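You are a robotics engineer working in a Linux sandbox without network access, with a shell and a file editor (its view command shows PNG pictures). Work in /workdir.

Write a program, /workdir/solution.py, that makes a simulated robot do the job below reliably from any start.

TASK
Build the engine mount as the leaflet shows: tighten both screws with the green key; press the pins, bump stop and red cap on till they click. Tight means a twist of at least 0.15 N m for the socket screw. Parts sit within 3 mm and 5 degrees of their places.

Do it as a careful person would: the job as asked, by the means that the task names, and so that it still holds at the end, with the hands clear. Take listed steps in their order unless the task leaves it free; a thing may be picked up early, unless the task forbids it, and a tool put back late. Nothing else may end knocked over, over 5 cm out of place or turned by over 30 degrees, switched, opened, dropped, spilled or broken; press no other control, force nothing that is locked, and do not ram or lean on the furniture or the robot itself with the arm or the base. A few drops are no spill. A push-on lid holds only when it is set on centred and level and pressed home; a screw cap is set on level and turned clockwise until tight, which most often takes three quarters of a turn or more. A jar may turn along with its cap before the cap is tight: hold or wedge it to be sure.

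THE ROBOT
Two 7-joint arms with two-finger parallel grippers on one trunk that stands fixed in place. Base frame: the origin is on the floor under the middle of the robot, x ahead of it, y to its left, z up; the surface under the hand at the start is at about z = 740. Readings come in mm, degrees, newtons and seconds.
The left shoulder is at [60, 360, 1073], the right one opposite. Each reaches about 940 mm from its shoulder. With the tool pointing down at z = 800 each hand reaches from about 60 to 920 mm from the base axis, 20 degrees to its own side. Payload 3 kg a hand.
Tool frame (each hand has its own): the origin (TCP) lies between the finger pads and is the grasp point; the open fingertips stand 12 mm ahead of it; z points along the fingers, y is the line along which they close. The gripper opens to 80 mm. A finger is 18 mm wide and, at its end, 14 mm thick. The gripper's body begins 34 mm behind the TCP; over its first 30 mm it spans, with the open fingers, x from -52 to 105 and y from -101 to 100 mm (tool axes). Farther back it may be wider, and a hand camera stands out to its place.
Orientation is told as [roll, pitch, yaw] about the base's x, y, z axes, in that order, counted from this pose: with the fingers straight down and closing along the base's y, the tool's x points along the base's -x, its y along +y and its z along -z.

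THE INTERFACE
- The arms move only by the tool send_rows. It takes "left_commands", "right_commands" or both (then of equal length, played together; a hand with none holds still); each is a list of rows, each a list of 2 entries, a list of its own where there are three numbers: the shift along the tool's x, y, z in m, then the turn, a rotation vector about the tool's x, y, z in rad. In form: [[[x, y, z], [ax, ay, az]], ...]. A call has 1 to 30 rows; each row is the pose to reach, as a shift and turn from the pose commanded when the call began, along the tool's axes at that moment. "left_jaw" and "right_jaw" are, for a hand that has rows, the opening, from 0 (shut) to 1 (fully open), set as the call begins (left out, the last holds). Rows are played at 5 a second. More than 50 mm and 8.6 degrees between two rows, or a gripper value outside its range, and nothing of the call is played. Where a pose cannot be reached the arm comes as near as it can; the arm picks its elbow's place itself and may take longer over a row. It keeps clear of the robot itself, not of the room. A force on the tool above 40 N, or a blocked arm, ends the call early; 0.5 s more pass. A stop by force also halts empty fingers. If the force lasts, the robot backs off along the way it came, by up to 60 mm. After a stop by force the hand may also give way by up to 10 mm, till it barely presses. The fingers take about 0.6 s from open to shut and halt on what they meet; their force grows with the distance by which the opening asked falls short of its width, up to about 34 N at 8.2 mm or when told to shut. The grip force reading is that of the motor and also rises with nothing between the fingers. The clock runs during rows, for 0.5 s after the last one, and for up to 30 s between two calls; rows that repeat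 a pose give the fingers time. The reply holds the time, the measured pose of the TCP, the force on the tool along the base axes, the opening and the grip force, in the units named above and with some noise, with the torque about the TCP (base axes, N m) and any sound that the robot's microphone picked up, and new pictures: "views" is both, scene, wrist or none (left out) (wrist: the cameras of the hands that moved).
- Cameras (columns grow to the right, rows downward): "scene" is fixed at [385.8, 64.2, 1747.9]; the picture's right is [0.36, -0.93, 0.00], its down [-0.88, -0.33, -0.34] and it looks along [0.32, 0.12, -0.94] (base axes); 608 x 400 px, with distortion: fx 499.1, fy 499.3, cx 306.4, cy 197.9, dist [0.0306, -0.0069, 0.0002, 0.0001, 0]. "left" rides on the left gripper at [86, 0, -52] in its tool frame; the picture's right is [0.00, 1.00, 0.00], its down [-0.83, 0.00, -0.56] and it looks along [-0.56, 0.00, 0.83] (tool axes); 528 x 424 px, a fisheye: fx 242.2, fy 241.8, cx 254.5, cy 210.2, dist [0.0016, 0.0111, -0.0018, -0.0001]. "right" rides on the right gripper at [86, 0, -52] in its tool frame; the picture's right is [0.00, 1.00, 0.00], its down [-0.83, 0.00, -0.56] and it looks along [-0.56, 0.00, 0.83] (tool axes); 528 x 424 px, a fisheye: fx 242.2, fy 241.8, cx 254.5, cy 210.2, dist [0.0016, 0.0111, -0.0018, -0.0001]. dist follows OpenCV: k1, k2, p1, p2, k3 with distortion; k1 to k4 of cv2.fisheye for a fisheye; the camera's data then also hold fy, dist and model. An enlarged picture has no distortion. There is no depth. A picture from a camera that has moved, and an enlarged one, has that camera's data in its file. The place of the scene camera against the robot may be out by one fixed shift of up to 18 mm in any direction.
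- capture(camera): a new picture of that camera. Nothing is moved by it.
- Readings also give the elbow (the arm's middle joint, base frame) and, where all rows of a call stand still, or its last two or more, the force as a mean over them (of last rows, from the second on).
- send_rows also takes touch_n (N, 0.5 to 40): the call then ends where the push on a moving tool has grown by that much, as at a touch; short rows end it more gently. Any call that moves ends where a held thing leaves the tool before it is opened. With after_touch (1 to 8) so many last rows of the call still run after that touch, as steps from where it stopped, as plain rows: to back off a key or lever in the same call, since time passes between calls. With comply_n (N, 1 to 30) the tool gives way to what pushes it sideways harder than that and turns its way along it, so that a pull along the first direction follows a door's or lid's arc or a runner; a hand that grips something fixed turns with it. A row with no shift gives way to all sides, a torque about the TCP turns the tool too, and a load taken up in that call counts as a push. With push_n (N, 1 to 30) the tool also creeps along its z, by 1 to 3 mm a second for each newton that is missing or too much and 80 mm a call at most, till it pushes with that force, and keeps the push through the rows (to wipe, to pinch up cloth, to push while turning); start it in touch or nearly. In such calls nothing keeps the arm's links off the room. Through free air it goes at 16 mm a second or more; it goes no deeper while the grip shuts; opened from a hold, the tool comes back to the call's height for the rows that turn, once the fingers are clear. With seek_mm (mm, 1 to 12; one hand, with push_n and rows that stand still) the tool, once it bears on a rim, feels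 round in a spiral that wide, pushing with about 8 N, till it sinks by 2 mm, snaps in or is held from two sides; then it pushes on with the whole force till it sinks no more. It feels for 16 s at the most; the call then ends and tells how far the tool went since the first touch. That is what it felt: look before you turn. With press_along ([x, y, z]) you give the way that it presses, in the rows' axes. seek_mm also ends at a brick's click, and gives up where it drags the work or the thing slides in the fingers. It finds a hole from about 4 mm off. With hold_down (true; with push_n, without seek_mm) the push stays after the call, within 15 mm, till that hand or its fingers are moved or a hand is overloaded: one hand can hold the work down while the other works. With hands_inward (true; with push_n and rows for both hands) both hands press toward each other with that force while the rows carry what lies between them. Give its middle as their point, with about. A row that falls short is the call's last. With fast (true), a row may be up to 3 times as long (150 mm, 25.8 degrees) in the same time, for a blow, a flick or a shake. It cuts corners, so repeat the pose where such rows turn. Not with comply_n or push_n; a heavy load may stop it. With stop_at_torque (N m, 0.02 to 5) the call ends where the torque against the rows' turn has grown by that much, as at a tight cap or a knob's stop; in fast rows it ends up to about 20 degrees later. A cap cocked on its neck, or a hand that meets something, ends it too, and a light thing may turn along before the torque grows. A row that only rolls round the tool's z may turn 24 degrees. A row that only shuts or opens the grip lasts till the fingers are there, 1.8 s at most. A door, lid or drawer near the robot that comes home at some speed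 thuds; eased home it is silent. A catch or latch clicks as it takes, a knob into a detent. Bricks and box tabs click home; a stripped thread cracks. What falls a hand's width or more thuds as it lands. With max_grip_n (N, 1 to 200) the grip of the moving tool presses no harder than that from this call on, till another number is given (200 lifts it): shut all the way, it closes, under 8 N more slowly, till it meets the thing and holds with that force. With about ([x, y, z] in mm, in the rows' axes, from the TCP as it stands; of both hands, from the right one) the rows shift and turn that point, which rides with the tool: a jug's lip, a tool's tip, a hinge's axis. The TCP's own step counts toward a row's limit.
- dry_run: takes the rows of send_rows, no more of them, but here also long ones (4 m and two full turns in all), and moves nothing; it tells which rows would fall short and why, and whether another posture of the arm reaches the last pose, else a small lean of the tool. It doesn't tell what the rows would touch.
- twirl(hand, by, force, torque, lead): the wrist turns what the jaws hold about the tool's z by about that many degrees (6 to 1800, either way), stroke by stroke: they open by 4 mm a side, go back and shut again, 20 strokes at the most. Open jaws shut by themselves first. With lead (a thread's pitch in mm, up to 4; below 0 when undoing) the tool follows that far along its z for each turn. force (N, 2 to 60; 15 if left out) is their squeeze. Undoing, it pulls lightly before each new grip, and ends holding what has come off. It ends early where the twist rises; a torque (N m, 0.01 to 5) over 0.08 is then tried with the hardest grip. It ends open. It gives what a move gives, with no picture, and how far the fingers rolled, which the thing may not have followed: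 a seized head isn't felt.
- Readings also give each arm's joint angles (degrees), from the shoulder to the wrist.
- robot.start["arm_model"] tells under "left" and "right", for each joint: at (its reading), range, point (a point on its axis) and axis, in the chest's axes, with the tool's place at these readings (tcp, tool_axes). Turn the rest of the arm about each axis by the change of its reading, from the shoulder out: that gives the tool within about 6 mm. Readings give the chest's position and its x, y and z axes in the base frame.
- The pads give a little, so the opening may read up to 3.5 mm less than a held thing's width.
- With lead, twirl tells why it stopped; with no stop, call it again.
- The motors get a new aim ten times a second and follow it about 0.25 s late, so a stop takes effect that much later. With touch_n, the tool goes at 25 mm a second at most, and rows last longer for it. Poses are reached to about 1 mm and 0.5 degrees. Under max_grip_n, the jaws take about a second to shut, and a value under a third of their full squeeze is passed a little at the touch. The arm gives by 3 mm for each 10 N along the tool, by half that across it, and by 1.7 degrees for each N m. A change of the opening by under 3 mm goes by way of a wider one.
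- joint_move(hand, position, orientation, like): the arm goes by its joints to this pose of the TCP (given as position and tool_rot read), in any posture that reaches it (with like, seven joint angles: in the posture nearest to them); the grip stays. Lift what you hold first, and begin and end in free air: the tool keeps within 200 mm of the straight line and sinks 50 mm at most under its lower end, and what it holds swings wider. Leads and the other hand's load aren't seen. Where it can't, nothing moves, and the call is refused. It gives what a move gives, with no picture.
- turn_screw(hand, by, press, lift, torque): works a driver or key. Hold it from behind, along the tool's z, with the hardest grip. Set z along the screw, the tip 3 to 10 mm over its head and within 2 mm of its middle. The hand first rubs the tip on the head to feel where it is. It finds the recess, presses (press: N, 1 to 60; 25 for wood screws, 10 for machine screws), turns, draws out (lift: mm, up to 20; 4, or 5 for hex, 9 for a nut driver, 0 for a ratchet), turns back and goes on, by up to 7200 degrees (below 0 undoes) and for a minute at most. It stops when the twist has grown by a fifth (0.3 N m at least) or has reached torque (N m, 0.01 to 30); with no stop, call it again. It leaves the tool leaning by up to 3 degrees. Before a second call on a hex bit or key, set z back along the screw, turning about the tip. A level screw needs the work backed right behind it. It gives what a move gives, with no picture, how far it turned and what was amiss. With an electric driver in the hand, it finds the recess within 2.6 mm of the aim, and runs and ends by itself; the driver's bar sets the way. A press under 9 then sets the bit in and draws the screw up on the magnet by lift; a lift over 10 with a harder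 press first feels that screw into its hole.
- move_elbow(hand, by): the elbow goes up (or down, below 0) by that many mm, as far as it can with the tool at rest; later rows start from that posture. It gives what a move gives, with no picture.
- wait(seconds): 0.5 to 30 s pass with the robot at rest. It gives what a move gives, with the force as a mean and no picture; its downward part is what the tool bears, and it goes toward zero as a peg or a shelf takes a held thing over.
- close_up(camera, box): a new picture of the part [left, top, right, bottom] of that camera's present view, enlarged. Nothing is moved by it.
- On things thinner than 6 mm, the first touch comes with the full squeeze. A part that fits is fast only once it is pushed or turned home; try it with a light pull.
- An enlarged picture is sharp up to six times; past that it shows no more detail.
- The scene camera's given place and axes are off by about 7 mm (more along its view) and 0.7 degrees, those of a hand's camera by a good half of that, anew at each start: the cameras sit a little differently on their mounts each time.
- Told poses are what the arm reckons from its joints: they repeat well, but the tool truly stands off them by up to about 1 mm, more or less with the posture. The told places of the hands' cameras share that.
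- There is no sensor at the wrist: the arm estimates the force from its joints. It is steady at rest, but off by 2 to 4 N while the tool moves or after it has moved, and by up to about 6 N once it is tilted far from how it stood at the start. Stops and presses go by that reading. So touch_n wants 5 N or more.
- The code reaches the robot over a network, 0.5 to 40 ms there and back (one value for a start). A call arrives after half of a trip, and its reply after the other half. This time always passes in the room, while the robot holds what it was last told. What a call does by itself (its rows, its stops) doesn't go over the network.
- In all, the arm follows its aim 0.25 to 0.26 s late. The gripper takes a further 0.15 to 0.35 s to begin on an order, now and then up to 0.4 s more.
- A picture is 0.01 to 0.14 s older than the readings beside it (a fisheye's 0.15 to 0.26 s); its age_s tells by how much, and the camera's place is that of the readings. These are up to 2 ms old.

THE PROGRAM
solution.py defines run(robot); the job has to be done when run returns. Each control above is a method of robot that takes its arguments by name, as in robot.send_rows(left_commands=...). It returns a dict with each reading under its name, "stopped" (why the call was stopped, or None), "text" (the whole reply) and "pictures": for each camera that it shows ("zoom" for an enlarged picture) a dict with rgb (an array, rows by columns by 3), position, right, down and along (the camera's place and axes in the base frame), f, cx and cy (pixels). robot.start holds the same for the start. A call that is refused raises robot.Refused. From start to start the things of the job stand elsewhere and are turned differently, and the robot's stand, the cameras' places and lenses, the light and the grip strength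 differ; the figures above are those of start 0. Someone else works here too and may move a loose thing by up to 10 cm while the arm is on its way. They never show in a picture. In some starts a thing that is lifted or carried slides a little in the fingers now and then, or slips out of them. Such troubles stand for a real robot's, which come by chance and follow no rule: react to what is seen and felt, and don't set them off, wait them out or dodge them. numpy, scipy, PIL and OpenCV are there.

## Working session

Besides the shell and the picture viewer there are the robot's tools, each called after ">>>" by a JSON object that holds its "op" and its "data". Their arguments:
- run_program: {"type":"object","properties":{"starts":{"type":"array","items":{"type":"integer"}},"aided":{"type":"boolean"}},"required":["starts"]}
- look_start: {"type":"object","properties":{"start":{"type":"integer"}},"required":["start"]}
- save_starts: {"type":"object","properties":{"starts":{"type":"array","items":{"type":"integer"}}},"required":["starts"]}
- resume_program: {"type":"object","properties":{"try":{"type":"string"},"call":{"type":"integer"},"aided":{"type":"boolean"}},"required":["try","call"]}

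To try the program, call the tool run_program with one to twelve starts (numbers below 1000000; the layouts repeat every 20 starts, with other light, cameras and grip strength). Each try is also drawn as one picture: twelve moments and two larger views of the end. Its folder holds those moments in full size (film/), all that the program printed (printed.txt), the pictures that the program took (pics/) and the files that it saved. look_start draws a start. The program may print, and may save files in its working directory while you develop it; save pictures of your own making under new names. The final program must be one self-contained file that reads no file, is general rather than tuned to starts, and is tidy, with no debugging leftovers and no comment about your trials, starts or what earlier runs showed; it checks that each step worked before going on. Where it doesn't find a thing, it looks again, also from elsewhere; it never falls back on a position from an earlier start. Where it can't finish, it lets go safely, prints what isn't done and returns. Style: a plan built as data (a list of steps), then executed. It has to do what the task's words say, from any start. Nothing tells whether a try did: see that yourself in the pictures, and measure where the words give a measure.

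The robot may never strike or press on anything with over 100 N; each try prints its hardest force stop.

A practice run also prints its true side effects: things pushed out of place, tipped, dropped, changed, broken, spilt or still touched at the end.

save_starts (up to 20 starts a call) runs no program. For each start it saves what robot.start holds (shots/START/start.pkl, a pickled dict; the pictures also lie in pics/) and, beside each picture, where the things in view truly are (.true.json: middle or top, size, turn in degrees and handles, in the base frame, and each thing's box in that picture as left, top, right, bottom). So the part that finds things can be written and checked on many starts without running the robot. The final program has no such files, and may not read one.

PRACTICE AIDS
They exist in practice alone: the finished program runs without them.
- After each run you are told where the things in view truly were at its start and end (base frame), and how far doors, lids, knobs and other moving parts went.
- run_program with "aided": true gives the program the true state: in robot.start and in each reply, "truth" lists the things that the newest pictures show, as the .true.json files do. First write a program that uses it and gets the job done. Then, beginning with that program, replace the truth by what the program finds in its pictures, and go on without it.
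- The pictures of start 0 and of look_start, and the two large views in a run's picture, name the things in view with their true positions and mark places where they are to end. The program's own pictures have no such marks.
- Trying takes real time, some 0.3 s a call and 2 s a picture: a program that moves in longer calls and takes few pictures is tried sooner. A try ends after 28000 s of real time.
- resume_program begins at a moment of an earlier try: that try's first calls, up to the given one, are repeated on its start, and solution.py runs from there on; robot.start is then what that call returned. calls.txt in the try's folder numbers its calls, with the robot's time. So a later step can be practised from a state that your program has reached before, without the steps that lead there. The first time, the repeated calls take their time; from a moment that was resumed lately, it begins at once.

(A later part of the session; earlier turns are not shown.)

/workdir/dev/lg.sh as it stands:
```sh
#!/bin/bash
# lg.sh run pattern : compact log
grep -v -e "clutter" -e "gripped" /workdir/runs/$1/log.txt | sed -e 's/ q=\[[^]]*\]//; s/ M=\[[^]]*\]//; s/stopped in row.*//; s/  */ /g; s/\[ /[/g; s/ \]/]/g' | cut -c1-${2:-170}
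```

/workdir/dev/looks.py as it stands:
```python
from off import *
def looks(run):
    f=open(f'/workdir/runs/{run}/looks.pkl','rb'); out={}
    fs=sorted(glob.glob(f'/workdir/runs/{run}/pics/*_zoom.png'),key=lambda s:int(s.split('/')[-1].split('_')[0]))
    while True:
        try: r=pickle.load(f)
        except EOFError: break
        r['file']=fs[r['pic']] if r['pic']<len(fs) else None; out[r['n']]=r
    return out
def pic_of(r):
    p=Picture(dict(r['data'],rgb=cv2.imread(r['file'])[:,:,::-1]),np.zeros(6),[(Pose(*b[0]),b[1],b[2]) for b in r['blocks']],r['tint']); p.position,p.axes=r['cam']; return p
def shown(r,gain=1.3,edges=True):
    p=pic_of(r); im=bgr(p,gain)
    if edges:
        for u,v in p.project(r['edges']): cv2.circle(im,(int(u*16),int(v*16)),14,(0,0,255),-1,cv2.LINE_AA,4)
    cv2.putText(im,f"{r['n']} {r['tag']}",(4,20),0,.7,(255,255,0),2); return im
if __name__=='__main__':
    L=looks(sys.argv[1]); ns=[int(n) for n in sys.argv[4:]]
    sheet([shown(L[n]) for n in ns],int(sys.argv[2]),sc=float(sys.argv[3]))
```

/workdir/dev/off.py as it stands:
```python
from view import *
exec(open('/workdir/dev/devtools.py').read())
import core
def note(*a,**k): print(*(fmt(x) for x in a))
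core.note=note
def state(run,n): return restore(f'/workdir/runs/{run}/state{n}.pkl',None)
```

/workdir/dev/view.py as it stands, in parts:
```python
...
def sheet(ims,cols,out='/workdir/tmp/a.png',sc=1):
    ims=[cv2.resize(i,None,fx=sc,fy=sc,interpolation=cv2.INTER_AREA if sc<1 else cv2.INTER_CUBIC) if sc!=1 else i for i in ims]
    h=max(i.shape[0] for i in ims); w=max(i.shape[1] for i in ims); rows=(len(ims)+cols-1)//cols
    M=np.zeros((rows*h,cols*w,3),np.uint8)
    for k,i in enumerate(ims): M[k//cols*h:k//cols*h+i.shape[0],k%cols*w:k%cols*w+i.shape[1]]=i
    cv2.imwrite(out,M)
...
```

```bash
cd /workdir && for s in 21 22 25 26 27 29 37 38; do echo "$s: strokes $(grep -c ' stroke ' runs/031_start$s/log.txt) miss $(grep -c MISS runs/031_start$s/log.txt) stuck $(grep -c STUCK runs/031_start$s/log.txt) $(grep ' tight ' runs/031_start$s/log.txt | cut -c1-18 | tr '\n' ' ') $(grep 'pick key' runs/031_start$s/log.txt | cut -c16-30| tr '\n' ' ')"; done; dev/lg.sh 031_start21 200 | sed -n '/STEP 13/,/TROUBLE/p' | grep -v firm | sed 's/w=69.*//' | cut -c1-140 | head -60
```

```text
21: strokes 72 miss 15 stuck 0 [480] tight 0.43 | [1126] tight -0.17  <r c180 t-25 w7  <r c180 t-25 w 
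22: strokes 32 miss 3 stuck 0 [487] tight 0.29 | [638] tight 0.26 |  <r c180 t-25 w7 
25: strokes 39 miss 19 stuck 0 [523] tight 0.33 | [849] tight -0.36   <r c180 t-25 w7 <r c180 t-20 w7  <r c360 t-25 w  <r c359 t-25 w  <r c359 t-25 w  <r c360 t-25 w  <r c360 t-25 w 
26: strokes 47 miss 13 stuck 0 [643] tight 0.53 | [896] tight -0.10   <r c180 t-25 w7 
27: strokes 32 miss 0 stuck 0 [588] tight 0.39 | [721] tight 0.47 |  <r c180 t-25 w7 
29: strokes 34 miss 6 stuck 0 [513] tight 0.49 | [699] tight 0.48 |  <r c180 t-35 w7 
37: strokes 59 miss 19 stuck 0 [576] tight 0.66 |  <r c180 t-25 w7 <r c180 t-25 w7  <r c179 t-25 w  <r c179 t-25 w  <r c178 t-25 w 
38: strokes 47 miss 6 stuck 0 [675] tight 0.55 | [835] tight 0.58 |  <r c180 t-30 w7 
[480] == STEP 13 tighten screw 2 t 931.80 cpu 106 01:08:28
[484] socket [817.88 -204.53 824.] [-0.98 0.2 0.] 0.63 22.56 #73
[487] in hand [0.39 0.05 0.08] [-0.01 0.36 -0.91] 0.90 #74 TRUE [2.05 0.84 0.01] tilt 0 vs 0
[489] lowered False [0.77 1.1 2.47] | p=[818.8 -203.7 915.1] F=[-1.3 -0.8 2.6] 
[490] stroke False 231.96 117.00 -23.94 [0.77 1.1 0.] [-0.31 -1.16 -0.5] 823.47 823.58 [-0.24 -0.26 -0.03]
[495] in hand [0.06 -0.06 -0.23] [0.1 0.32 -0.02] 0.91 #75 TRUE [1.7 0.37 -0.37] tilt 0 vs 0
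[497] lowered False [0.27 0.32 2.37] | p=[818.9 -203.4 914.8] F=[-3.5 0.9 3.1] 
[498] stroke False 243.02 120.00 -23.62 [0.65 0.87 0.] [-0.24 -0.88 -0.6] 822.85 823.07 [0.09 -0.16 -0.02]
[503] in hand [-0.51 0.07 -0.23] [-0.01 1.47 0.22] 0.85 #76 TRUE [2.3 0.07 -0.34] tilt 1 vs 0
[505] lowered True [0.33 0.13 7.04] | p=[819.1 -203.6 919.2] F=[-0.6 -0.6 1.2] 
[505] MISS 1 [0.85 0.84 7.04]
[510] in hand [0.41 -0.03 0.18] [-0.01 -0.94 -0.12] 0.83 #77 TRUE [2.44 0.2 0.29] tilt 2 vs 0
[512] socket [817.73 -204.8 823.07] [-0.15 -0.27 0.] 0.82 2.17 #78
[514] lowered False [0.18 1.07 2.51] | p=[818.7 -203.3 914.5] F=[-3.1 1.9 1.4] 
[515] stroke False 247.74 120.00 -23.09 [0.69 1.78 0.] [0.06 -0.95 -0.5] 822.58 822.63 [-0.03 0.12 -0.03]
[520] in hand [-0.21 0.1 -0.25] [0.06 1.64 0.17] 0.84 #79 TRUE [1.77 -0.19 0.72] tilt 1 vs 1
[522] lowered True [0.51 0.51 7.11] | p=[819. -202.4 918.9] F=[-2.5 -2.1 -3.] 
[522] MISS 1 [1.12 1.75 7.11]
[527] in hand [-0.1 -0.15 -0.03] [-0.01 0.75 -0.39] 0.83 #80 TRUE [3.1 0.18 0.66] tilt 2 vs 0
[529] socket [818.16 -204.01 822.63] [0.43 0.8 0.] 0.63 1.22 #81
[531] lowered True [0.51 -0.04 7.07] | p=[819.4 -202.6 918.9] F=[-0.2 0. 0.2] 
[531] MISS 2 [1.12 1.2 7.07]
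[536] in hand [0.21 -0.08 0.] [0.02 -0.94 -0.07] 0.81 #82 TRUE [4. 0.69 0.2] tilt 3 vs 0
[538] socket [817.73 -204.31 822.63] [-0.43 -0.3 0.] 0.63 -0.28 #83
[540] lowered False [1.13 1.62 2.37] | p=[820. -201.9 914.2] F=[-0.4 2.1 2.2] 
[541] stroke False 247.06 123.00 -21.63 [1.74 2.86 0.] [0.44 -2.25 -0.6] 821.90 822.12 [-0.2 -0.3 0.1]
[546] in hand [0.25 0.03 -0.03] [-0.03 1.21 0.39] 0.85 #84 TRUE [2.65 0.15 0.3] tilt 1 vs 0
[548] lowered False [0.11 0.97 2.16] | p=[819.3 -201.3 913.5] F=[-2.9 1.8 2.3] 
[549] stroke False 248.80 120.00 -20.42 [1.28 2.97 0.] [1.04 -2.59 -0.3] 821.48 821.63 [0.27 -0.21 -0.01]
[554] in hand [0.16 0.11 0.01] [0.04 1.14 -0.24] 0.82 #85 TRUE [2.34 -0.14 0.72] tilt 1 vs 0
[556] lowered False [0.65 0.79 2.68] | p=[820.4 -200.5 913.5] F=[-2.1 0.4 1.1] 
[557] stroke False 245.83 123.00 -19.28 [1.87 3.27 0.] [0.93 -2.63 -0.7] 821.11 821.19 [0.02 -0.28 0.08]
[562] in hand [0.03 -0.03 0.01] [0.07 1.12 -0.22] 0.83 #86 TRUE [2.73 0.05 0.48] tilt 2 vs 0
[564] lowered False [0.01 0.7 2.75] | p=[819.8 -200.6 913.1] F=[-3.6 1.7 3.9] 
[565] stroke False 249.19 123.00 -18.16 [1.56 3.57 0.] [1.14 -3.21 -0.7] 820.74 820.77 [0.03 -0.28 0.04]
[570] in hand [0.28 0. -0.15] [-0. 0.9 0.14] 0.85 #87 TRUE [2.26 0.3 0.05] tilt 2 vs 0
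[572] lowered False [0.01 0.35 2.86] | p=[820.2 -199.2 912.9] F=[-2.4 0.2 2.] 
[573] stroke False 248.96 123.00 -17.27 [1.57 3.57 0.] [1.12 -3.18 -0.81] 820.32 820.34 [-0.17 -0.38 0.09]
[578] in hand [-0.24 0.02 0.03] [0.03 1.19 -0.13] 0.85 #88 TRUE [2.16 -0.61 0.58] tilt 2 vs 0
[580] lowered False [0.62 1.03 2.74] | p=[820.4 -198.8 912.3] F=[-3. 0.6 2.] 
[581] stroke False 249.36 120.00 -16.08 [2.18 4.43 0.] [1.28 -3.42 -0.5] 820.07 819.96 [-0.19 -0.11 -0.02]
[586] in hand [-0.1 -0.13 -0.03] [0.06 0.91 -0.11] 0.84 #89 TRUE [2.79 0.29 0.03] tilt 2 vs 0
[588] lowered False [0.13 -0.01 2.51] | p=[820.7 -198.9 911.7] F=[-2.1 -0.1 2.7] 
[589] stroke False 245.90 120.00 -15.17 [2. 3.9 0.] [1.56 -3.78 -0.61] 819.36 819.49 [0.07 -0.06 0.04]
[594] in hand [-0.6 0.08 -0.27] [0.03 2.33 0.18] 0.83 #90 TRUE [2.88 0.46 0.44] tilt 2 vs 0
[596] lowered True [0.64 -0.36 7.14] | p=[820.8 -200. 916.1] F=[-1.1 -0.1 -1.4] 
[596] MISS 1 [2.58 3.55 7.14]
[601] in hand [-0.85 0.07 -0.21] [0.1 3.24 -0.35] 0.63 #91 TRUE [4.71 0.27 0.17] tilt 5 vs 0
[603] socket [817.77 -204.56 819.49] [0.04 -0.25 0.] 0.50 -0.91 #92
[605] lowered False [-0.45 -0.65 -0.24] | p=[819.2 -200.4 908.9] F=[-1.2 -1.2 -1.6] 
[606] stroke False 244.95 117.00 -9.61 [1.49 3.26 0.] [1.16 -3.15 -1.5] 815.24 817.92 [0.13 -0.25 -0.02]
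[611] in hand SLID [1.9 -0.02 0.57] [-0.13 -6.51 0.23] 0.82 #93 TRUE [7.77 0.28 1.26] tilt 8 vs 0
[613] lowered True [0.01 -1.32 8.38] | p=[820.4 -200.4 915.6] F=[-3.7 -0.3 -1.6] 
[613] MISS 1 [1.72 2.26 8.38]
[618] in hand [-0.82 -0.01 -0.24] [-0.07 2.52 -0.26] 0.85 #94 TRUE [1.46 -0.37 -0.3] tilt 2 vs 0
[620] socket [818.41 -203.59 817.92] [0.64 0.96 0.] 0.37 4.76 #95
[622] lowered True [0.11 1.37 3.98] | p=[820.3 -197.4 911.4] F=[-2.2 0.2 0.2] 
[623] stroke False 247.80 120.00 -13.60 [1.82 4.95 0.] [1.28 -5.27 -0.21] 819.19 818.00 [-0.05 -0.15 0.14]
[628] in hand [-0.04 -0.06 -0.06] [0.1 1.09 0.1] 0.80 #96 TRUE [3.41 -0.26 0.4] tilt 3 vs 0
[630] lowered False [0.26 0.29 3.46] | p=[820.7 -197.6 911.] F=[-3.6 -0.2 4.1] 
```

```bash
cd /workdir/dev && python3 - <<'E'
from looks import *
L=looks('031_start21'); M=looks('031_start37'); N=looks('031_start25')
def crop(r):
    im=shown(r,1.6); return im
sheet([crop(L[n]) for n in (72,74,76,86,91)]+[crop(M[n]) for n in (92,107)]+[crop(N[97])],4,sc=.75)
E
```

```text
(no output)
```

View /workdir/tmp/a.png

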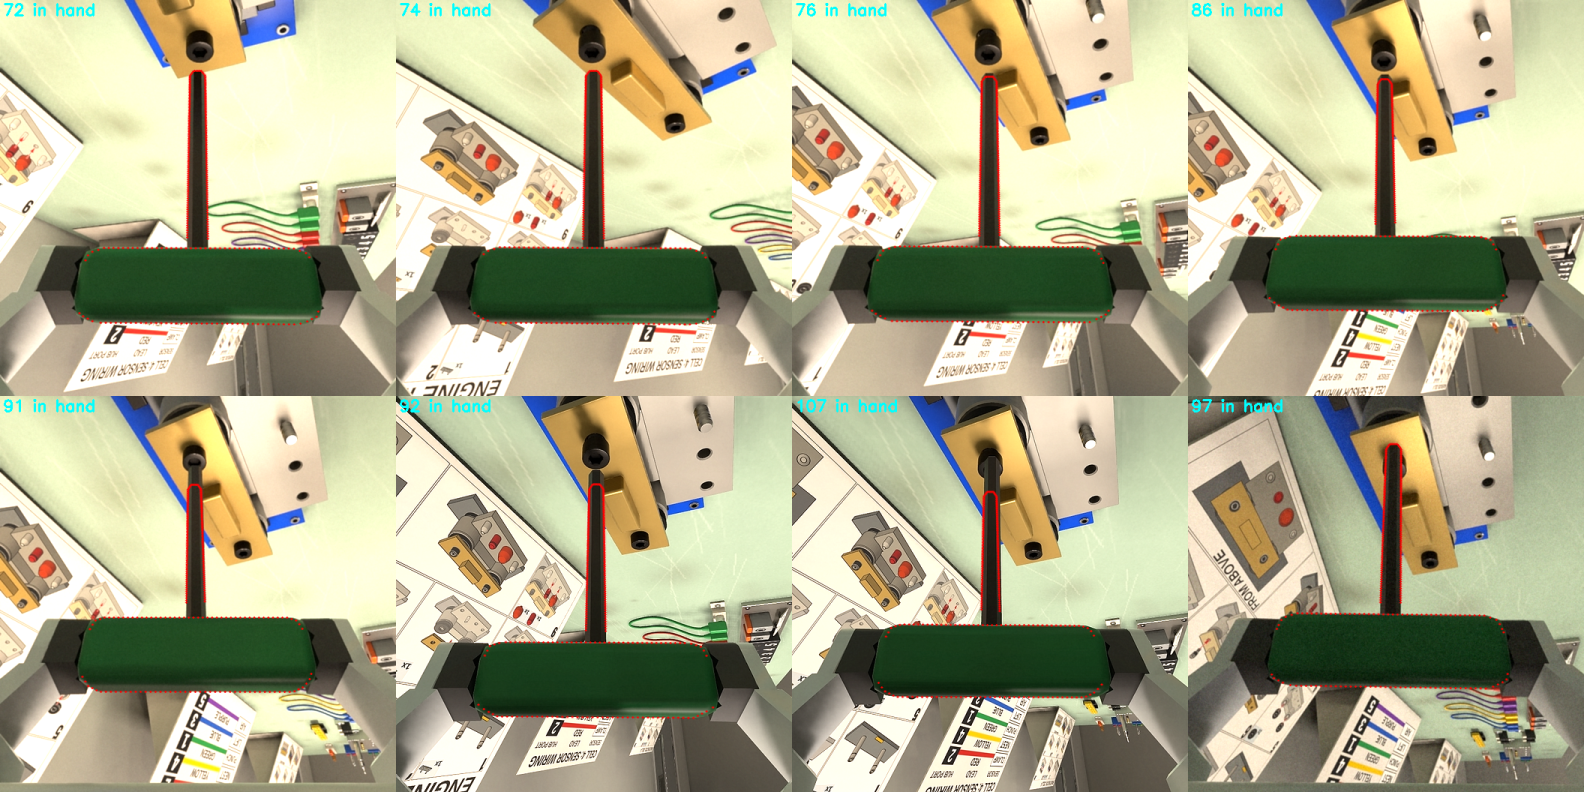

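```bash
cd /workdir && grep -h "STOP" runs/031_start37/log.txt | cut -c1-200 | head -3; dev/lg.sh 031_start25 200 | sed -n '/STEP 18/,$p' | grep -v -e firm -e found -e "tray " | sed 's/w=69.*//' | cut -c1-150 | head -42; echo; dev/lg.sh 031_start25 200 | sed -n '/STEP 15/,/STEP 16/p' | cut -c1-150;  dev/lg.sh 031_start37 200 | sed -n '/STEP 9/,/STEP 10/p' | cut -c1-150 | tail -9; grep -h "choose screw" runs/031*/log.txt | cut -c1-120
```

```text
[139] STOP stopped in row 6 (right hand): the held thing left the tool; the commanded pose is now the measured one
[934] == STEP 18 press on the cap t 1704.80 cpu 117 01:23:32
[934] choose cap -1 None None
[934] carry key 0.51 [714.34 -290.84 744.] <r c180 t-20 w70 tip71.7 turn180 0.99> <r c180 t-20 w70 tip71.7 turn180 0.46>
[939] pick key <r c180 t-20 w70 tip71.7 turn180 0.99> [856.72 -329.75 744.25] [-2.14 0.22 0.68] 0.81 3.14 #148
[945] reference #149 TRUE [-1.55 0.6 0.65] tilt 2 vs 0
[951] in hand SLID [-3.3 0.1 -0.45] [0.04 -0.66 -0.4] 0.88 #150 TRUE [-2.54 0.08 -0.09] tilt 2 vs 1
[956] in hand [-0.06 0.05 0.02] [0.02 -0.05 0.07] 0.90 #151 TRUE [0.62 0.36 -0.08] tilt 0 vs 0
[958] lowered True [0.56 -0.76 4.4] | p=[713.5 -291.3 828.6] F=[1.3 0.1 1.] 
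[959] let go | p=[713.5 -291.3 828.6] F=[1.8 0.2 0.6] w=80.1 
[960] choose cap 1.20 <r c350 t30 w15 tip6 turn0 0.91> <r c70 t30 w15 tip6 turn0 0.90>
[964] sight [764.86 -126.72 799.] [-0.4 1.23 -0.] 0.65 #152
[969] pick cap <r c350 t30 w15 tip6 turn0 0.91> [898.55 -330.42 740.] [-0.68 -1.73 0.] 0.04 0.00 #153
[969] TROUBLE the cap is no longer where it was
[990] choose cap 1.24 <r c350 t20 w15 tip6 turn0 0.99> <r c300 t20 w15 tip6 turn0 0.86>
[993] sight [764.53 -126.43 799.] [-0.74 1.52 -0.] 0.63 #155
[997] pick cap <r c350 t20 w15 tip6 turn0 0.99> [891.1 -408.93 740.] [0.99 0.82 -0.] 0.55 0.00 #156
[1002] reference #157 TRUE [-0.92 -1.23 0.5] tilt 0 vs 0
[1007] in hand SLID [-2.5 0.15 -3.98] [0. -3.82 0.] 0.87 #158 TRUE [-0.59 -0.37 -0.7] tilt 0 vs 0
[1012] in hand [-0.61 -0.12 -1.84] [0. -1.01 0.] 0.90 #159 TRUE [2.24 -0.55 1.9] tilt 4 vs 0
[1014] lowered False [-0.22 0.26 0.3] | p=[765. -128.5 808.2] F=[1.4 1.6 0.7] w=13.6 
[1015] SOUND heard snap
[1015] lowered False [0.13 0.43 7.19] | p=[765.2 -128.2 805.1] F=[-4.8 -0.7 11.9] w=13.6 heard: snap
[1017] let go | p=[765.3 -128.2 805.4] F=[1.9 0. -0.8] w=28.7 
[1020] placed [0.35 0.11 -2.27] 0.92 #160
[1020] == STEP 19 leave the key in its stand t 1859.50 cpu 126 01:25:22
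[1025] pick key <r c360 t-25 w70 tip71.7 turn0 1.00> [714.95 -290.65 742.99] [0.04 0.95 0.59] 0.87 15.96 #161
[1031] reference #162 TRUE [-1.21 -0.07 0.] tilt 3 vs 0
[1032] TROUBLE the key can't be set there as it lies in the fingers
[1037] in hand [-2. 0.08 -0.56] [0.34 -0.94 -0.54] 0.71 #163 TRUE [-1.89 0.28 0.15] tilt 4 vs 1
[1039] lowered True [-0.25 -0.07 5.37] | p=[714.4 -291.5 829.2] F=[0.8 1.2 1.6] 
[1040] let go | p=[714.4 -291.5 829.2] F=[0.7 1.1 1.5] w=80.1 
[1043] OFF AIM [430. -460. 1040. 180. 0.] [1.1 0.5 2.4] [0. 0.3 -0.1] | p=[431.1 -459.5 1042.4] F=[1.2 1.2 0.5] w=80.1 
[1066] pick key <r c359 t-25 w70 tip71.7 turn0 1.00> [715.4 -290.43 743.] [0.7 0.28 0.65] 0.87 0.96 #165
[1071] reference #166 TRUE [0.61 -0.6 -0.1] tilt 0 vs 0
[1072] TROUBLE the key can't be set there as it lies in the fingers
[1077] in hand [1.38 0.23 -0.7] [0.06 1.45 -0.28] 0.73 #167 TRUE [0.57 -0.48 0.2] tilt 0 vs 0
[1079] lowered True [-0.56 0.36 5.39] | p=[714.9 -290.9 829.4] F=[0.2 1.7 0.9] 
[1080] let go | p=[714.9 -290.9 829.4] F=[0.5 1.2 0.8] w=80.1 
[1106] pick key <r c359 t-25 w70 tip71.7 turn0 1.00> [716.19 -290.58 743.66] [1.35 -0.5 1.26] 0.83 0.53 #169
[1111] reference #170 TRUE [-1.36 0.23 -0.66] tilt 0 vs 0
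[1112] TROUBLE the key can't be set there as it lies in the fingers
[1117] in hand SLID [-3.4 0.16 -1.75] [0.04 -0.27 -0.32] 0.67 #171 TRUE [-1.65 -0.47 -0.96] tilt 0 vs 0

[858] == STEP 15 press on the pin 1 t 1570.40 cpu 114 01:21:33
[858] choose pin 1.38 1.38 <r c210 t20 w13 tip3 turn0 0.98> <r c330 t20 w13 tip3 turn0 0.99>
[862] sight [764.82 -61.08 783.] [-0.4 0.87 -0.] 0.91 #136
[866] pick pin <r c210 t20 w13 tip3 turn0 0.98> [762.04 -334.8 756.] [-0.53 -0.16 0.] 0.37 0.00 #137
[871] reference #138 TRUE [0.13 -0.4 0.6] tilt 0 vs 0
[877] in hand [8.82 -0.16 9.] [0. -13.95 0.] 0.66 #139 TRUE [-0.19 -0.31 0.5] tilt 0 vs 0
[877] firm [0.37 0.02 -0.] [-0. 0. -0.] 0.76
[879] lowered False [0.66 -0.12 4.2] | p=[765.2 -61.2 804.6] F=[-1.5 -1.8 5.9] w=11.9 
[880] SOUND heard snap
[880] lowered False [1.16 0.28 8.9] | p=[765.7 -60.8 799.3] F=[-3.4 -1.2 13.9] w=11.9 heard: snap
[882] let go | p=[765.8 -60.8 799.7] F=[0.6 1.1 -1.2] w=26.9 
[883] == STEP 16 press on the pin 2 t 1615.80 cpu 115 01:22:08
[337] in hand [-1.14 0.82 -3.04] [-0.23 0.44 0.75] 0.84 #49 TRUE [-0.76 0.38 -2.6] tilt 1 vs 0
[337] firm [0.02 -0.74 -0.] [-0.2 -3.13 0.71] 0.62
[339] lowered False [-0.01 -0.14 4.19] | p=[817.6 -108.2 836.8] F=[-2.1 -1.3 5.8] w=39.8 
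[340] felt [2.9 0.3 -2.9] | p=[820.5 -107.9 833.9] F=[-0.4 1. 6.3] w=39.8 the right tool went since the : [2.8, 0.2, -2.7]
[341] lowered False [2.77 -0.11 1.29] | p=[820.4 -108.1 833.9] F=[-0.3 0. 7.8] w=39.8 
[342] let go | p=[819.8 -108.2 833.9] F=[0. -0.4 1.] w=53.8 
[345] placed [0.03 0.09 -1.73] 0.48 #50
[345] level [0.94 1.06 -0.] 0.10 0.69
[345] == STEP 10 fit the screw 1 t 685.30 cpu 85 01:02:57
[279] choose screw 1.12 1.12 <r c80 t40 w13 tip1.8 turn0 0.88> <r c90 t40 w13 tip1.8 turn0 0.94>
[307] choose screw 1.25 <r c260 t20 w13 tip1.8 turn0 0.88> <r c320 t20 w13 tip1.8 turn0 0.98>
[277] choose screw 1.12 1.12 <r c230 t40 w13 tip1.8 turn0 0.88> <r c90 t40 w13 tip1.8 turn0 0.93>
[305] choose screw 1.25 <r c220 t20 w13 tip1.8 turn0 0.88> <r c320 t20 w13 tip1.8 turn0 0.97>
[303] choose screw 0.60 0.60 <r c290 t45 w13 tip1.8 turn0 0.88> <r c90 t45 w13 tip1.8 turn0 0.48>
[282] choose screw 1.10 1.10 <r c260 t45 w13 tip1.8 turn0 0.88> <r c90 t45 w13 tip1.8 turn0 0.96>
[314] choose screw 1.18 <r c240 t30 w13 tip1.8 turn0 0.88> <r c330 t30 w13 tip1.8 turn0 0.96>
[314] choose screw 0.92 0.45 <l c-10 t45 w13 tip1.8 turn0 0.86> <l c310 t45 w13 tip1.8 turn0 0.75>
[346] choose screw 1.09 <r c290 t45 w13 tip1.8 turn0 0.88> <r c90 t45 w13 tip1.8 turn0 0.96>
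[384] choose screw 1.10 1.10 <r c270 t45 w13 tip1.8 turn0 0.88> <r c90 t45 w13 tip1.8 turn0 0.96>
[415] choose screw 1.18 <r c270 t30 w13 tip1.8 turn0 0.88> <r c330 t30 w13 tip1.8 turn0 0.96>
[278] choose screw 1.10 1.10 <r c260 t45 w13 tip1.8 turn0 0.88> <r c90 t45 w13 tip1.8 turn0 0.96>
[316] choose screw 1.15 <r c190 t30 w13 tip1.8 turn0 0.88> <r c330 t30 w13 tip1.8 turn0 0.86>
[284] choose screw 0.62 0.62 <r c300 t45 w13 tip1.8 turn0 0.88> <r c90 t45 w13 tip1.8 turn0 0.50>
[322] choose screw 1.10 <r c140 t40 w13 tip1.8 turn0 0.88> <r c90 t40 w13 tip1.8 turn0 0.87>
[340] choose screw 0.53 0.53 <r c310 t40 w13 tip1.8 turn0 0.88> <r c410 t40 w13 tip1.8 turn0 0.39>
[368] choose screw -1 None None
[387] choose screw -1 None None
[414] choose screw -1 None None
[441] choose screw -1 None None
[468] choose screw -1 None None
[495] choose screw -1 None None
[345] choose screw 1.10 1.10 <r c260 t45 w13 tip1.8 turn0 0.88> <r c90 t45 w13 tip1.8 turn0 0.96>
[383] choose screw 1.15 <r c60 t35 w13 tip1.8 turn0 0.88> <r c100 t35 w13 tip1.8 turn0 0.96>
[319] choose screw 0.96 0.53 <l c-10 t45 w13 tip1.8 turn0 0.86> <l c310 t45 w13 tip1.8 turn0 0.78>
[351] choose screw 1.09 <r c290 t45 w13 tip1.8 turn0 0.88> <r c90 t45 w13 tip1.8 turn0 0.96>
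[273] choose screw 1.10 1.07 <l c10 t45 w13 tip1.8 turn0 0.88> <l c310 t45 w13 tip1.8 turn0 0.97>
```

```bash
cd /workdir; wc -l src/*.py; cat src/10_geometry.py src/20_pictures.py
```

```text
  163 src/10_geometry.py
  230 src/20_pictures.py
  223 src/30_shapes.py
  172 src/40_hand.py
  151 src/45_plan.py
  114 src/50_survey.py
  642 src/60_job.py
 1695 total
import contextlib
import itertools
from dataclasses import dataclass, field, replace
from functools import cached_property

import cv2
import numpy as np
from scipy import ndimage
from scipy.optimize import least_squares
from scipy.spatial.transform import Rotation

UP = np.array([0.0, 0.0, 1.0])
CUBE = np.array(list(itertools.product((-1.0, 1.0), repeat=3)))
TABLE = 740.0
SHOULDER = {"left": np.array([60.0, 360.0, 1073.0]), "right": np.array([60.0, -360.0, 1073.0])}


class Trouble(Exception):
    """A step did not work out."""


# ---------------------------------------------------------------- geometry

def unit(v):
    return v / np.linalg.norm(v, axis=-1, keepdims=True)


def dot(a, b):
    return (a * b).sum(-1)


def wrap(angle, period=360.0):
    return (angle + period / 2) % period - period / 2


def bearing(v):
    return np.degrees(np.arctan2(v[..., 1], v[..., 0]))


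def spin(degrees):
    """The rotation about the vertical."""
    return Rotation.from_euler("z", degrees, degrees=True).as_matrix()


def turned(rotvec):
    return Rotation.from_rotvec(rotvec, degrees=True).as_matrix()


def rotation_vector(matrix):
    return Rotation.from_matrix(matrix).as_rotvec(degrees=True)


def at_height(point, z):
    return np.array([point[0], point[1], z], float)


@dataclass
class Pose:
    position: np.ndarray
    axes: np.ndarray = field(default_factory=lambda: np.eye(3))

    def outward(self, points):
        return self.position + np.asarray(points, float) @ self.axes.T

    def inward(self, points):
        return (np.asarray(points, float) - self.position) @ self.axes

    def carrying(self, inner):
        """A pose given in this frame, in the frame around it."""
        return Pose(self.outward(inner.position), self.axes @ inner.axes)

    def relative(self, outer):
        """A pose given in the frame around this one, in this frame."""
        return Pose(self.inward(outer.position), self.axes.T @ outer.axes)

    def changed(self, change):
        return self.carrying(Pose(change[:3], turned(change[3:])))

    def spun(self, degrees):
        return Pose(self.position, self.axes @ spin(degrees))

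    def at(self, point):
        """The pose of a point of this frame."""
        return Pose(self.outward(point), self.axes)

    @property
    def yaw(self):
        return float(bearing(self.axes[:, 0]))

    @property
    def tilt(self):
        return float(np.degrees(np.arccos(np.clip(self.axes[2, 2], -1, 1))))


def tool_axes(heading, lean):
    """Tool axes (columns) with level jaws: the camera lies toward the heading, and the fingers lean that way."""
    heading, lean = np.broadcast_arrays(np.radians(heading), np.radians(lean))
    way = np.stack([np.cos(heading), np.sin(heading), np.zeros_like(heading)], -1)
    cos, sin = np.cos(lean)[..., None], np.sin(lean)[..., None]
    x, z = way * cos + UP * sin, way * sin - UP * cos
    return np.stack([x, np.cross(z, x), z], -1)


def posture(side, tcp, heading, lean):
    """The wrist's distance from the shoulder and the joint angles, with the elbow at its highest."""
    upper, fore, wrist_offset, tool_length = 326.6, 392.8, 88.0, 207.0
    tcp, heading = np.asarray(tcp, float), np.asarray(heading, float)
    if side == "left":
        tcp, heading = tcp * [1, -1, 1], 360 - heading
    axes = tool_axes(heading, lean)
    x, z = axes[..., 0], axes[..., 2]
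    flange = tcp - SHOULDER["right"] - tool_length * z
    forearm, out = unit(flange * [1, 1, 0]) + 0.3 * UP, 0.0
    for _ in range(12):
        out = unit(out + 2 * (forearm - dot(forearm, z)[..., None] * z))
        wrist = flange - wrist_offset * out
        span = np.linalg.norm(wrist, axis=-1)
        radial, rise = unit(wrist * [1, 1, 0]), np.arcsin(wrist[..., 2] / span)
        at_wrist = np.arccos(np.clip((span ** 2 + fore ** 2 - upper ** 2) / (2 * span * fore), -1, 1))
        slope = rise - at_wrist - np.radians(12.1)
        forearm = radial * np.cos(slope)[..., None] + UP * np.sin(slope)[..., None]
    at_shoulder = np.arccos(np.clip((span ** 2 + upper ** 2 - fore ** 2) / (2 * span * upper), -1, 1))
    elbow_axis, wrist_axis = np.cross(UP, radial), np.cross(out, z)
    q1 = bearing(radial)
    q2 = 75.4 - np.degrees(rise + at_shoulder)
    q4 = 90 - np.degrees(slope) - q2
    q5 = np.degrees(np.arctan2(dot(np.cross(elbow_axis, wrist_axis), forearm), dot(elbow_axis, wrist_axis)))
    q6 = np.degrees(np.arctan2(dot(forearm, out), dot(forearm, z)))
    q7 = np.degrees(np.arctan2(dot(np.cross(x, out), z), -dot(out, x)))
    q7 = q1 + 180 - heading + wrap(q7 - (q1 + 180 - heading))
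    return span, np.stack([q1, q2, 0 * q1, q4, q5, q6, q7], -1)


def ease(side, tcp, heading, lean):
    """How well the arm takes a pose: below 0 not at all, from 2 on with room to spare."""
    span, q = posture(side, tcp, heading, lean)
    roll = q[..., 0] + 180 - (heading if side == "right" else 360 - heading)
    elbow_out = np.minimum.reduce([(roll + 222) / 10, (lean - 10) / 10 + 0 * roll, np.full_like(span, 0.9)])
    return np.minimum.reduce([(714 - span) / 8, (q[..., 5] - 2) / 10, np.maximum((q[..., 6] + 205) / 10, elbow_out),
                              (115 - q[..., 6]) / 10, (130 - np.abs(q[..., 4])) / 20, np.full_like(span, 3.0)])


def route(side, start, goal, loaded):
    """The easiest sweep about the shoulder between two (x, y, z, heading, lean); a loaded hand keeps its lean."""
    def polar(stance):
        offset = stance[:3] - SHOULDER[side]
        return np.array([np.hypot(*offset[:2]), bearing(offset), stance[2], stance[3] - bearing(offset), stance[4]])

    first, last = polar(np.asarray(start, float)), polar(np.asarray(goal, float))
    corners = [np.linspace(first, last, 4)]
    for reach in (first[0], last[0], *range(560, 830, 30)):
        for lean in (first[4], last[4]) + (() if loaded else (0, 10, -10)):
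            corners.append(np.linspace(first, last, 4))
            corners[-1][1:3, 0], corners[-1][1:3, 3], corners[-1][1:3, 4] = reach, (first[3], last[3]), lean
    corners = np.array(corners)
    shares = np.linspace(0, 1, 13)[1:, None]
    paths = np.concatenate([corners[:, [i]] + shares * (corners[:, [i + 1]] - corners[:, [i]]) for i in range(3)], 1)
    reach, angle, z, heading, lean = np.moveaxis(paths, -1, 0)
    x, y = SHOULDER[side][:2, None, None] + reach * [np.cos(np.radians(angle)), np.sin(np.radians(angle))]
    eases = np.minimum(ease(side, np.stack([x, y, z], -1), heading + angle, lean), 1.5)
    detour = np.abs(np.diff(corners, axis=1)).sum(1) @ [0.0005, 0, 0, 0, 0.002]
    best = int(np.argmax(eases.min(1) + 0.3 * eases.mean(1) - detour))
    return np.stack([x, y, z, heading + angle, lean], -1)[best]


# ---------------------------------------------------------------- pictures

# The logarithms of red and of blue over green, less those of the table top.
PALETTE = {"table": (0, 0), "grey": (0.11, 0.10), "yellow": (0.28, -0.4), "red": (1.1, 0), "orange": (1.05, -0.65),
           "green": (-0.65, -0.4), "blue": (-0.7, 0.95)}


def tint(rgb):
    levels = np.log(cv2.GaussianBlur(rgb, (0, 0), 1.2) + 6)
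    return levels[..., [0, 2]] - levels[..., [1]]


class Picture:
    """A picture with its camera.

    mount corrects the camera's told place (a shift and a turn in its own axes); blocks are boxes that hide things;
    table_tint is how this camera renders the table top.
    """

    def __init__(self, data, mount=(0, 0, 0, 0, 0, 0), blocks=(), table_tint=None):
        self.data, self.blocks, self.table_tint, self.gradients = data, list(blocks), table_tint, {}
        self.rgb = np.asarray(data["rgb"], np.float32)
        told = np.column_stack([data["right"], data["down"], data["along"]])
        self.position = np.asarray(data["position"], float) + told @ mount[:3]
        self.axes = told @ turned(mount[3:])

    def project(self, points):
        data = self.data
        local = (np.asarray(points, float) - self.position) @ self.axes
        if data.get("model") == "fisheye":
            off_axis = np.hypot(local[..., 0], local[..., 1]) + 1e-9
            angle = np.arctan2(off_axis, local[..., 2])
            bent = angle * (1 + sum(k * angle ** (2 * i + 2) for i, k in enumerate(data["dist"])))
            flat = local[..., :2] * (bent / off_axis)[..., None]
        else:
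            flat = local[..., :2] / np.maximum(local[..., 2:], 1e-3)
        return flat * [data["f"], data.get("fy", data["f"])] + [data["cx"], data["cy"]]

    def covers(self, pixels, border=2):
        rows, columns = self.rgb.shape[:2]
        return np.all((pixels >= border) & (pixels <= [columns - 1 - border, rows - 1 - border]), axis=-1)

    def sees(self, points, blocks=()):
        seen = self.covers(self.project(points), 4)
        for pose, low, high in [*self.blocks, *blocks]:
            eye = pose.inward(self.position)
            way = (pose.inward(points[seen]) - eye + 1e-9).T
            first, second = (low - eye)[:, None] / way, (high - eye)[:, None] / way
            enters, leaves = np.minimum(first, second).max(0), np.maximum(first, second).min(0)
            seen[seen] = ~((enters < leaves) & (enters < 1) & (leaves > 0))
        return seen

    def sample(self, pixels, image=None):
        """The image's values at these pixels (rows by columns by 2)."""
        image = self.rgb if image is None else image
        return cv2.remap(image, pixels.astype(np.float32), None, cv2.INTER_LINEAR, borderMode=cv2.BORDER_REPLICATE)

    @cached_property
    def colours(self):
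        """For each pixel, the number of the nearest colour in the palette."""
        shades = np.array(list(PALETTE.values()), np.float32)
        return (((tint(self.rgb) - self.table_tint)[..., None, :] - shades) ** 2).sum(-1).argmin(-1)

    def shows(self, colour, points):
        """How much of that colour the picture has at these points (rows by columns by 3)."""
        return self.sample(self.project(points), np.float32(self.colours == list(PALETTE).index(colour)))

    def contrast(self, pixels, normals, signs, blur):
        """The step across each edge point, in grey levels; a sign tells on which side it must be brighter."""
        blur = round(max(blur, 0.8) * 4) / 4
        if blur not in self.gradients:
            soft = cv2.GaussianBlur(self.rgb, (0, 0), blur)
            self.gradients[blur] = [cv2.Sobel(soft, -1, *order) * blur * 2.5 / 8 for order in ((1, 0), (0, 1))]
        by_column, by_row = (self.sample(pixels, image) for image in self.gradients[blur])
        across = by_column * normals[..., :1] + by_row * normals[..., 1:]
        along = by_row * normals[..., :1] - by_column * normals[..., 1:]
        step = np.where(signs == 0, np.sqrt((across ** 2).mean(-1)), signs * across.mean(-1))
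        return np.maximum(step - 0.5 * np.sqrt((along ** 2).mean(-1)), 0)


# ---------------------------------------------------------------- fitting edge models to pictures
# A shape is a function of the eye's place that gives its visible edge points: rows of (point, tangent, sign).
# Outlines run anticlockwise as seen; sign +1 means brighter outside, -1 brighter inside, 0 either.

def circle(centre, radius, sign=0, toward=None, spread=90):
    """A level circle, or the arc of it that lies toward a point."""
    middle, spread = (0, 180) if toward is None else (bearing(toward - np.asarray(centre, float)), spread)
    count = max(6, int((24 + 3 * radius) * spread / 180))
    angle = np.radians(middle + spread * (2 * np.arange(count) + 1 - count) / count)
    cos, sin, zero = np.cos(angle), np.sin(angle), np.zeros(count)
    return np.column_stack([centre + radius * np.stack([cos, sin, zero], 1), -sin, cos, zero, zero + sign])


def line(start, end, sign=0, pitch=2.0):
    start, end = np.asarray(start, float), np.asarray(end, float)
    count = max(3, int(np.linalg.norm(end - start) / pitch))
    points = start + (end - start) * ((np.arange(count) + 0.5) / count)[:, None]
    return np.column_stack([points, np.tile([*unit(end - start), sign], (count, 1))])


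def rectangle(low, high, z, sign=0, pitch=2.0):
    corners = [(low[0], low[1], z), (high[0], low[1], z), (high[0], high[1], z), (low[0], high[1], z)]
    return np.vstack([line(a, b, sign, pitch) for a, b in zip(corners, corners[1:] + corners[:1])])


def outline(profile, eye, sign=0, pitch=1.0):
    """The silhouette of a convex turned body, given by the (radius, height) corners of its profile."""
    angle = np.linspace(0, 2 * np.pi, 72, endpoint=False)
    rims = [np.column_stack([r * np.cos(angle), r * np.sin(angle), 0 * angle + z]) for r, z in profile]
    return silhouette(np.vstack(rims), eye, sign, pitch)


def silhouette(points, eye, sign=0, pitch=1.0):
    """The silhouette of the convex body round these points."""
    toward = unit(eye - points.mean(0))
    right = unit(np.cross(UP, toward) + [1e-6, 0, 0])
    flat = (points - eye) @ np.column_stack([right, np.cross(toward, right)]) / ((eye - points) @ toward)[:, None]
    hull = points[cv2.convexHull(flat.astype(np.float32), returnPoints=False).ravel()]
    hull = np.vstack([hull, hull[:1]])
    steps = np.diff(hull, axis=0)
    run = np.concatenate([[0], np.cumsum(np.linalg.norm(steps - np.outer(steps @ toward, toward), axis=1))])
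    ticks = np.arange(pitch / 2, run[-1], pitch)
    return np.column_stack([*(np.interp(ticks, run, column) for column in hull.T),
                            unit(steps[np.searchsorted(run, ticks) - 1]), 0 * ticks + sign])


def behind_cylinder(edges, eye, radius, low, high, centre=(0, 0)):
    """Which edge points an upright cylinder hides."""
    shares = np.linspace(0.003, 0.45, 60)[:, None, None]
    on_the_way = edges[:, :3] + (eye - edges[:, :3]) * shares
    inside = np.linalg.norm(on_the_way[..., :2] - centre, axis=-1) < radius
    return (inside & (on_the_way[..., 2] > low) & (on_the_way[..., 2] < high)).any(0)


def placed(shape, pose):
    """A shape that has this pose in the frame in which it is fitted."""
    def moved(eye):
        edges = shape(pose.inward(eye))
        return np.column_stack([pose.outward(edges[:, :3]), edges[:, 3:6] @ pose.axes.T, edges[:, 6]])

    return moved


def edge_pixels(picture, pose, edges):
    pixels = picture.project(pose.outward(edges[:, :3]))
    tangents = unit(picture.project(pose.outward(edges[:, :3] + 0.01 * edges[:, 3:6])) - pixels)
    return pixels, tangents[:, ::-1] * [-1, 1]


def visible_edges(shape, picture, pose):
    edges = shape(pose.inward(picture.position))
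    return edges[picture.sees(pose.outward(edges[:, :3]))]


def pixel_size(picture, point):
    """Millimetres to a pixel at this point."""
    return 1 / np.linalg.norm(picture.project(point + picture.axes[:, 0]) - picture.project(point))


def search(shape, picture, poses, shifts, step=1.0):
    """The best of these poses, each shifted by these vectors."""
    blur = 0.6 * step / pixel_size(picture, poses[0].position)
    best = (0.0, poses[len(poses) // 2])
    for trial in poses:
        edges = visible_edges(shape, picture, trial)
        if len(edges) < 8:
            continue
        normals = edge_pixels(picture, trial, edges)[1]
        pixels = picture.project(trial.outward(edges[:, :3]) + shifts[:, None])
        contrast = picture.contrast(pixels, normals, edges[:, 6], blur)
        scores = (contrast / (contrast + 12)).mean(1)
        if scores.max() > best[0]:
            best = (scores.max(), Pose(trial.position + shifts[scores.argmax()], trial.axes))
    return best[1]


def grid(ranges, step, axes=np.eye(3)):
    """Shifts within these ranges along these axes."""
    ticks = [np.arange(-int(reach / step), int(reach / step) + 1) * step for reach in ranges]
    return np.stack(np.meshgrid(*ticks), -1).reshape(-1, 3) @ axes.T


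def nearest_edges(picture, pose, edges, reach):
    """Where each edge point shows in the picture, its normal there, and how clear it is (0 to 1)."""
    pixels, normals = edge_pixels(picture, pose, edges)
    offsets = np.arange(-np.ceil(reach) - 1, np.ceil(reach) + 1.1, 0.5)
    contrast = picture.contrast(pixels[:, None] + normals[:, None] * offsets[:, None], normals[:, None],
                                edges[:, 6:], 1.0)
    before, here, after = contrast[:, :-2], contrast[:, 1:-1], contrast[:, 2:]
    worth = np.where((here > before) & (here >= after), here / (here + 25), 0) / (1 + (offsets[1:-1] / reach) ** 2)
    row, peak = np.arange(len(edges)), worth.argmax(1)
    before, here, after = before[row, peak], here[row, peak], after[row, peak]
    offset = offsets[1:-1][peak] + 0.25 * (after - before) / np.maximum(2 * here - before - after, 1e-3)
    clarity = np.where(worth[row, peak] > 0, here ** 2 / (here ** 2 + 8 ** 2), 0)
    return pixels + normals * offset[:, None], normals, clarity


def refine(shape, pictures, pose, doubt, reach=1.0, prior=None):
    """Draws a pose onto the edges near it.

    doubt is how far it may lie from the prior (mm along, degrees about the prior's axes). Gives the pose and the
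    share of its edge points that the pictures confirm.
    """
    prior, doubt = prior or pose, np.maximum(doubt, 1e-3)
    change = np.concatenate([prior.inward(pose.position), rotation_vector(prior.axes.T @ pose.axes)])
    confirmed = 0.0
    for share in (1, 1, 0.6, 0.4, 0.3, 0.3):
        pose = prior.changed(change)
        normal, pull, hits = np.diag(doubt ** -2.0), -change * doubt ** -2.0, []
        for picture in pictures:
            edges = visible_edges(shape, picture, pose)
            if len(edges) < 8:
                continue
            window = max(share * reach / pixel_size(picture, pose.position), 1.5)
            found, normals, clarity = nearest_edges(picture, pose, edges, window)
            pixels = picture.project(pose.outward(edges[:, :3]))
            slopes = np.column_stack([
                dot(picture.project(prior.changed(change + nudge).outward(edges[:, :3])) - pixels, normals) / 0.01
                for nudge in 0.01 * np.eye(6)])
            gaps = dot(found - pixels, normals)
            weights = clarity / (1 + (2 * gaps / window) ** 2) ** 2
            normal += slopes.T @ (slopes * weights[:, None])
            pull += slopes.T @ (gaps * weights)
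            hits.append(clarity * (np.abs(gaps) < 0.7 * window))
        if not hits:
            return pose, 0.0
        change, confirmed = change + np.linalg.solve(normal, pull), np.concatenate(hits).mean()
    return prior.changed(change), confirmed
```

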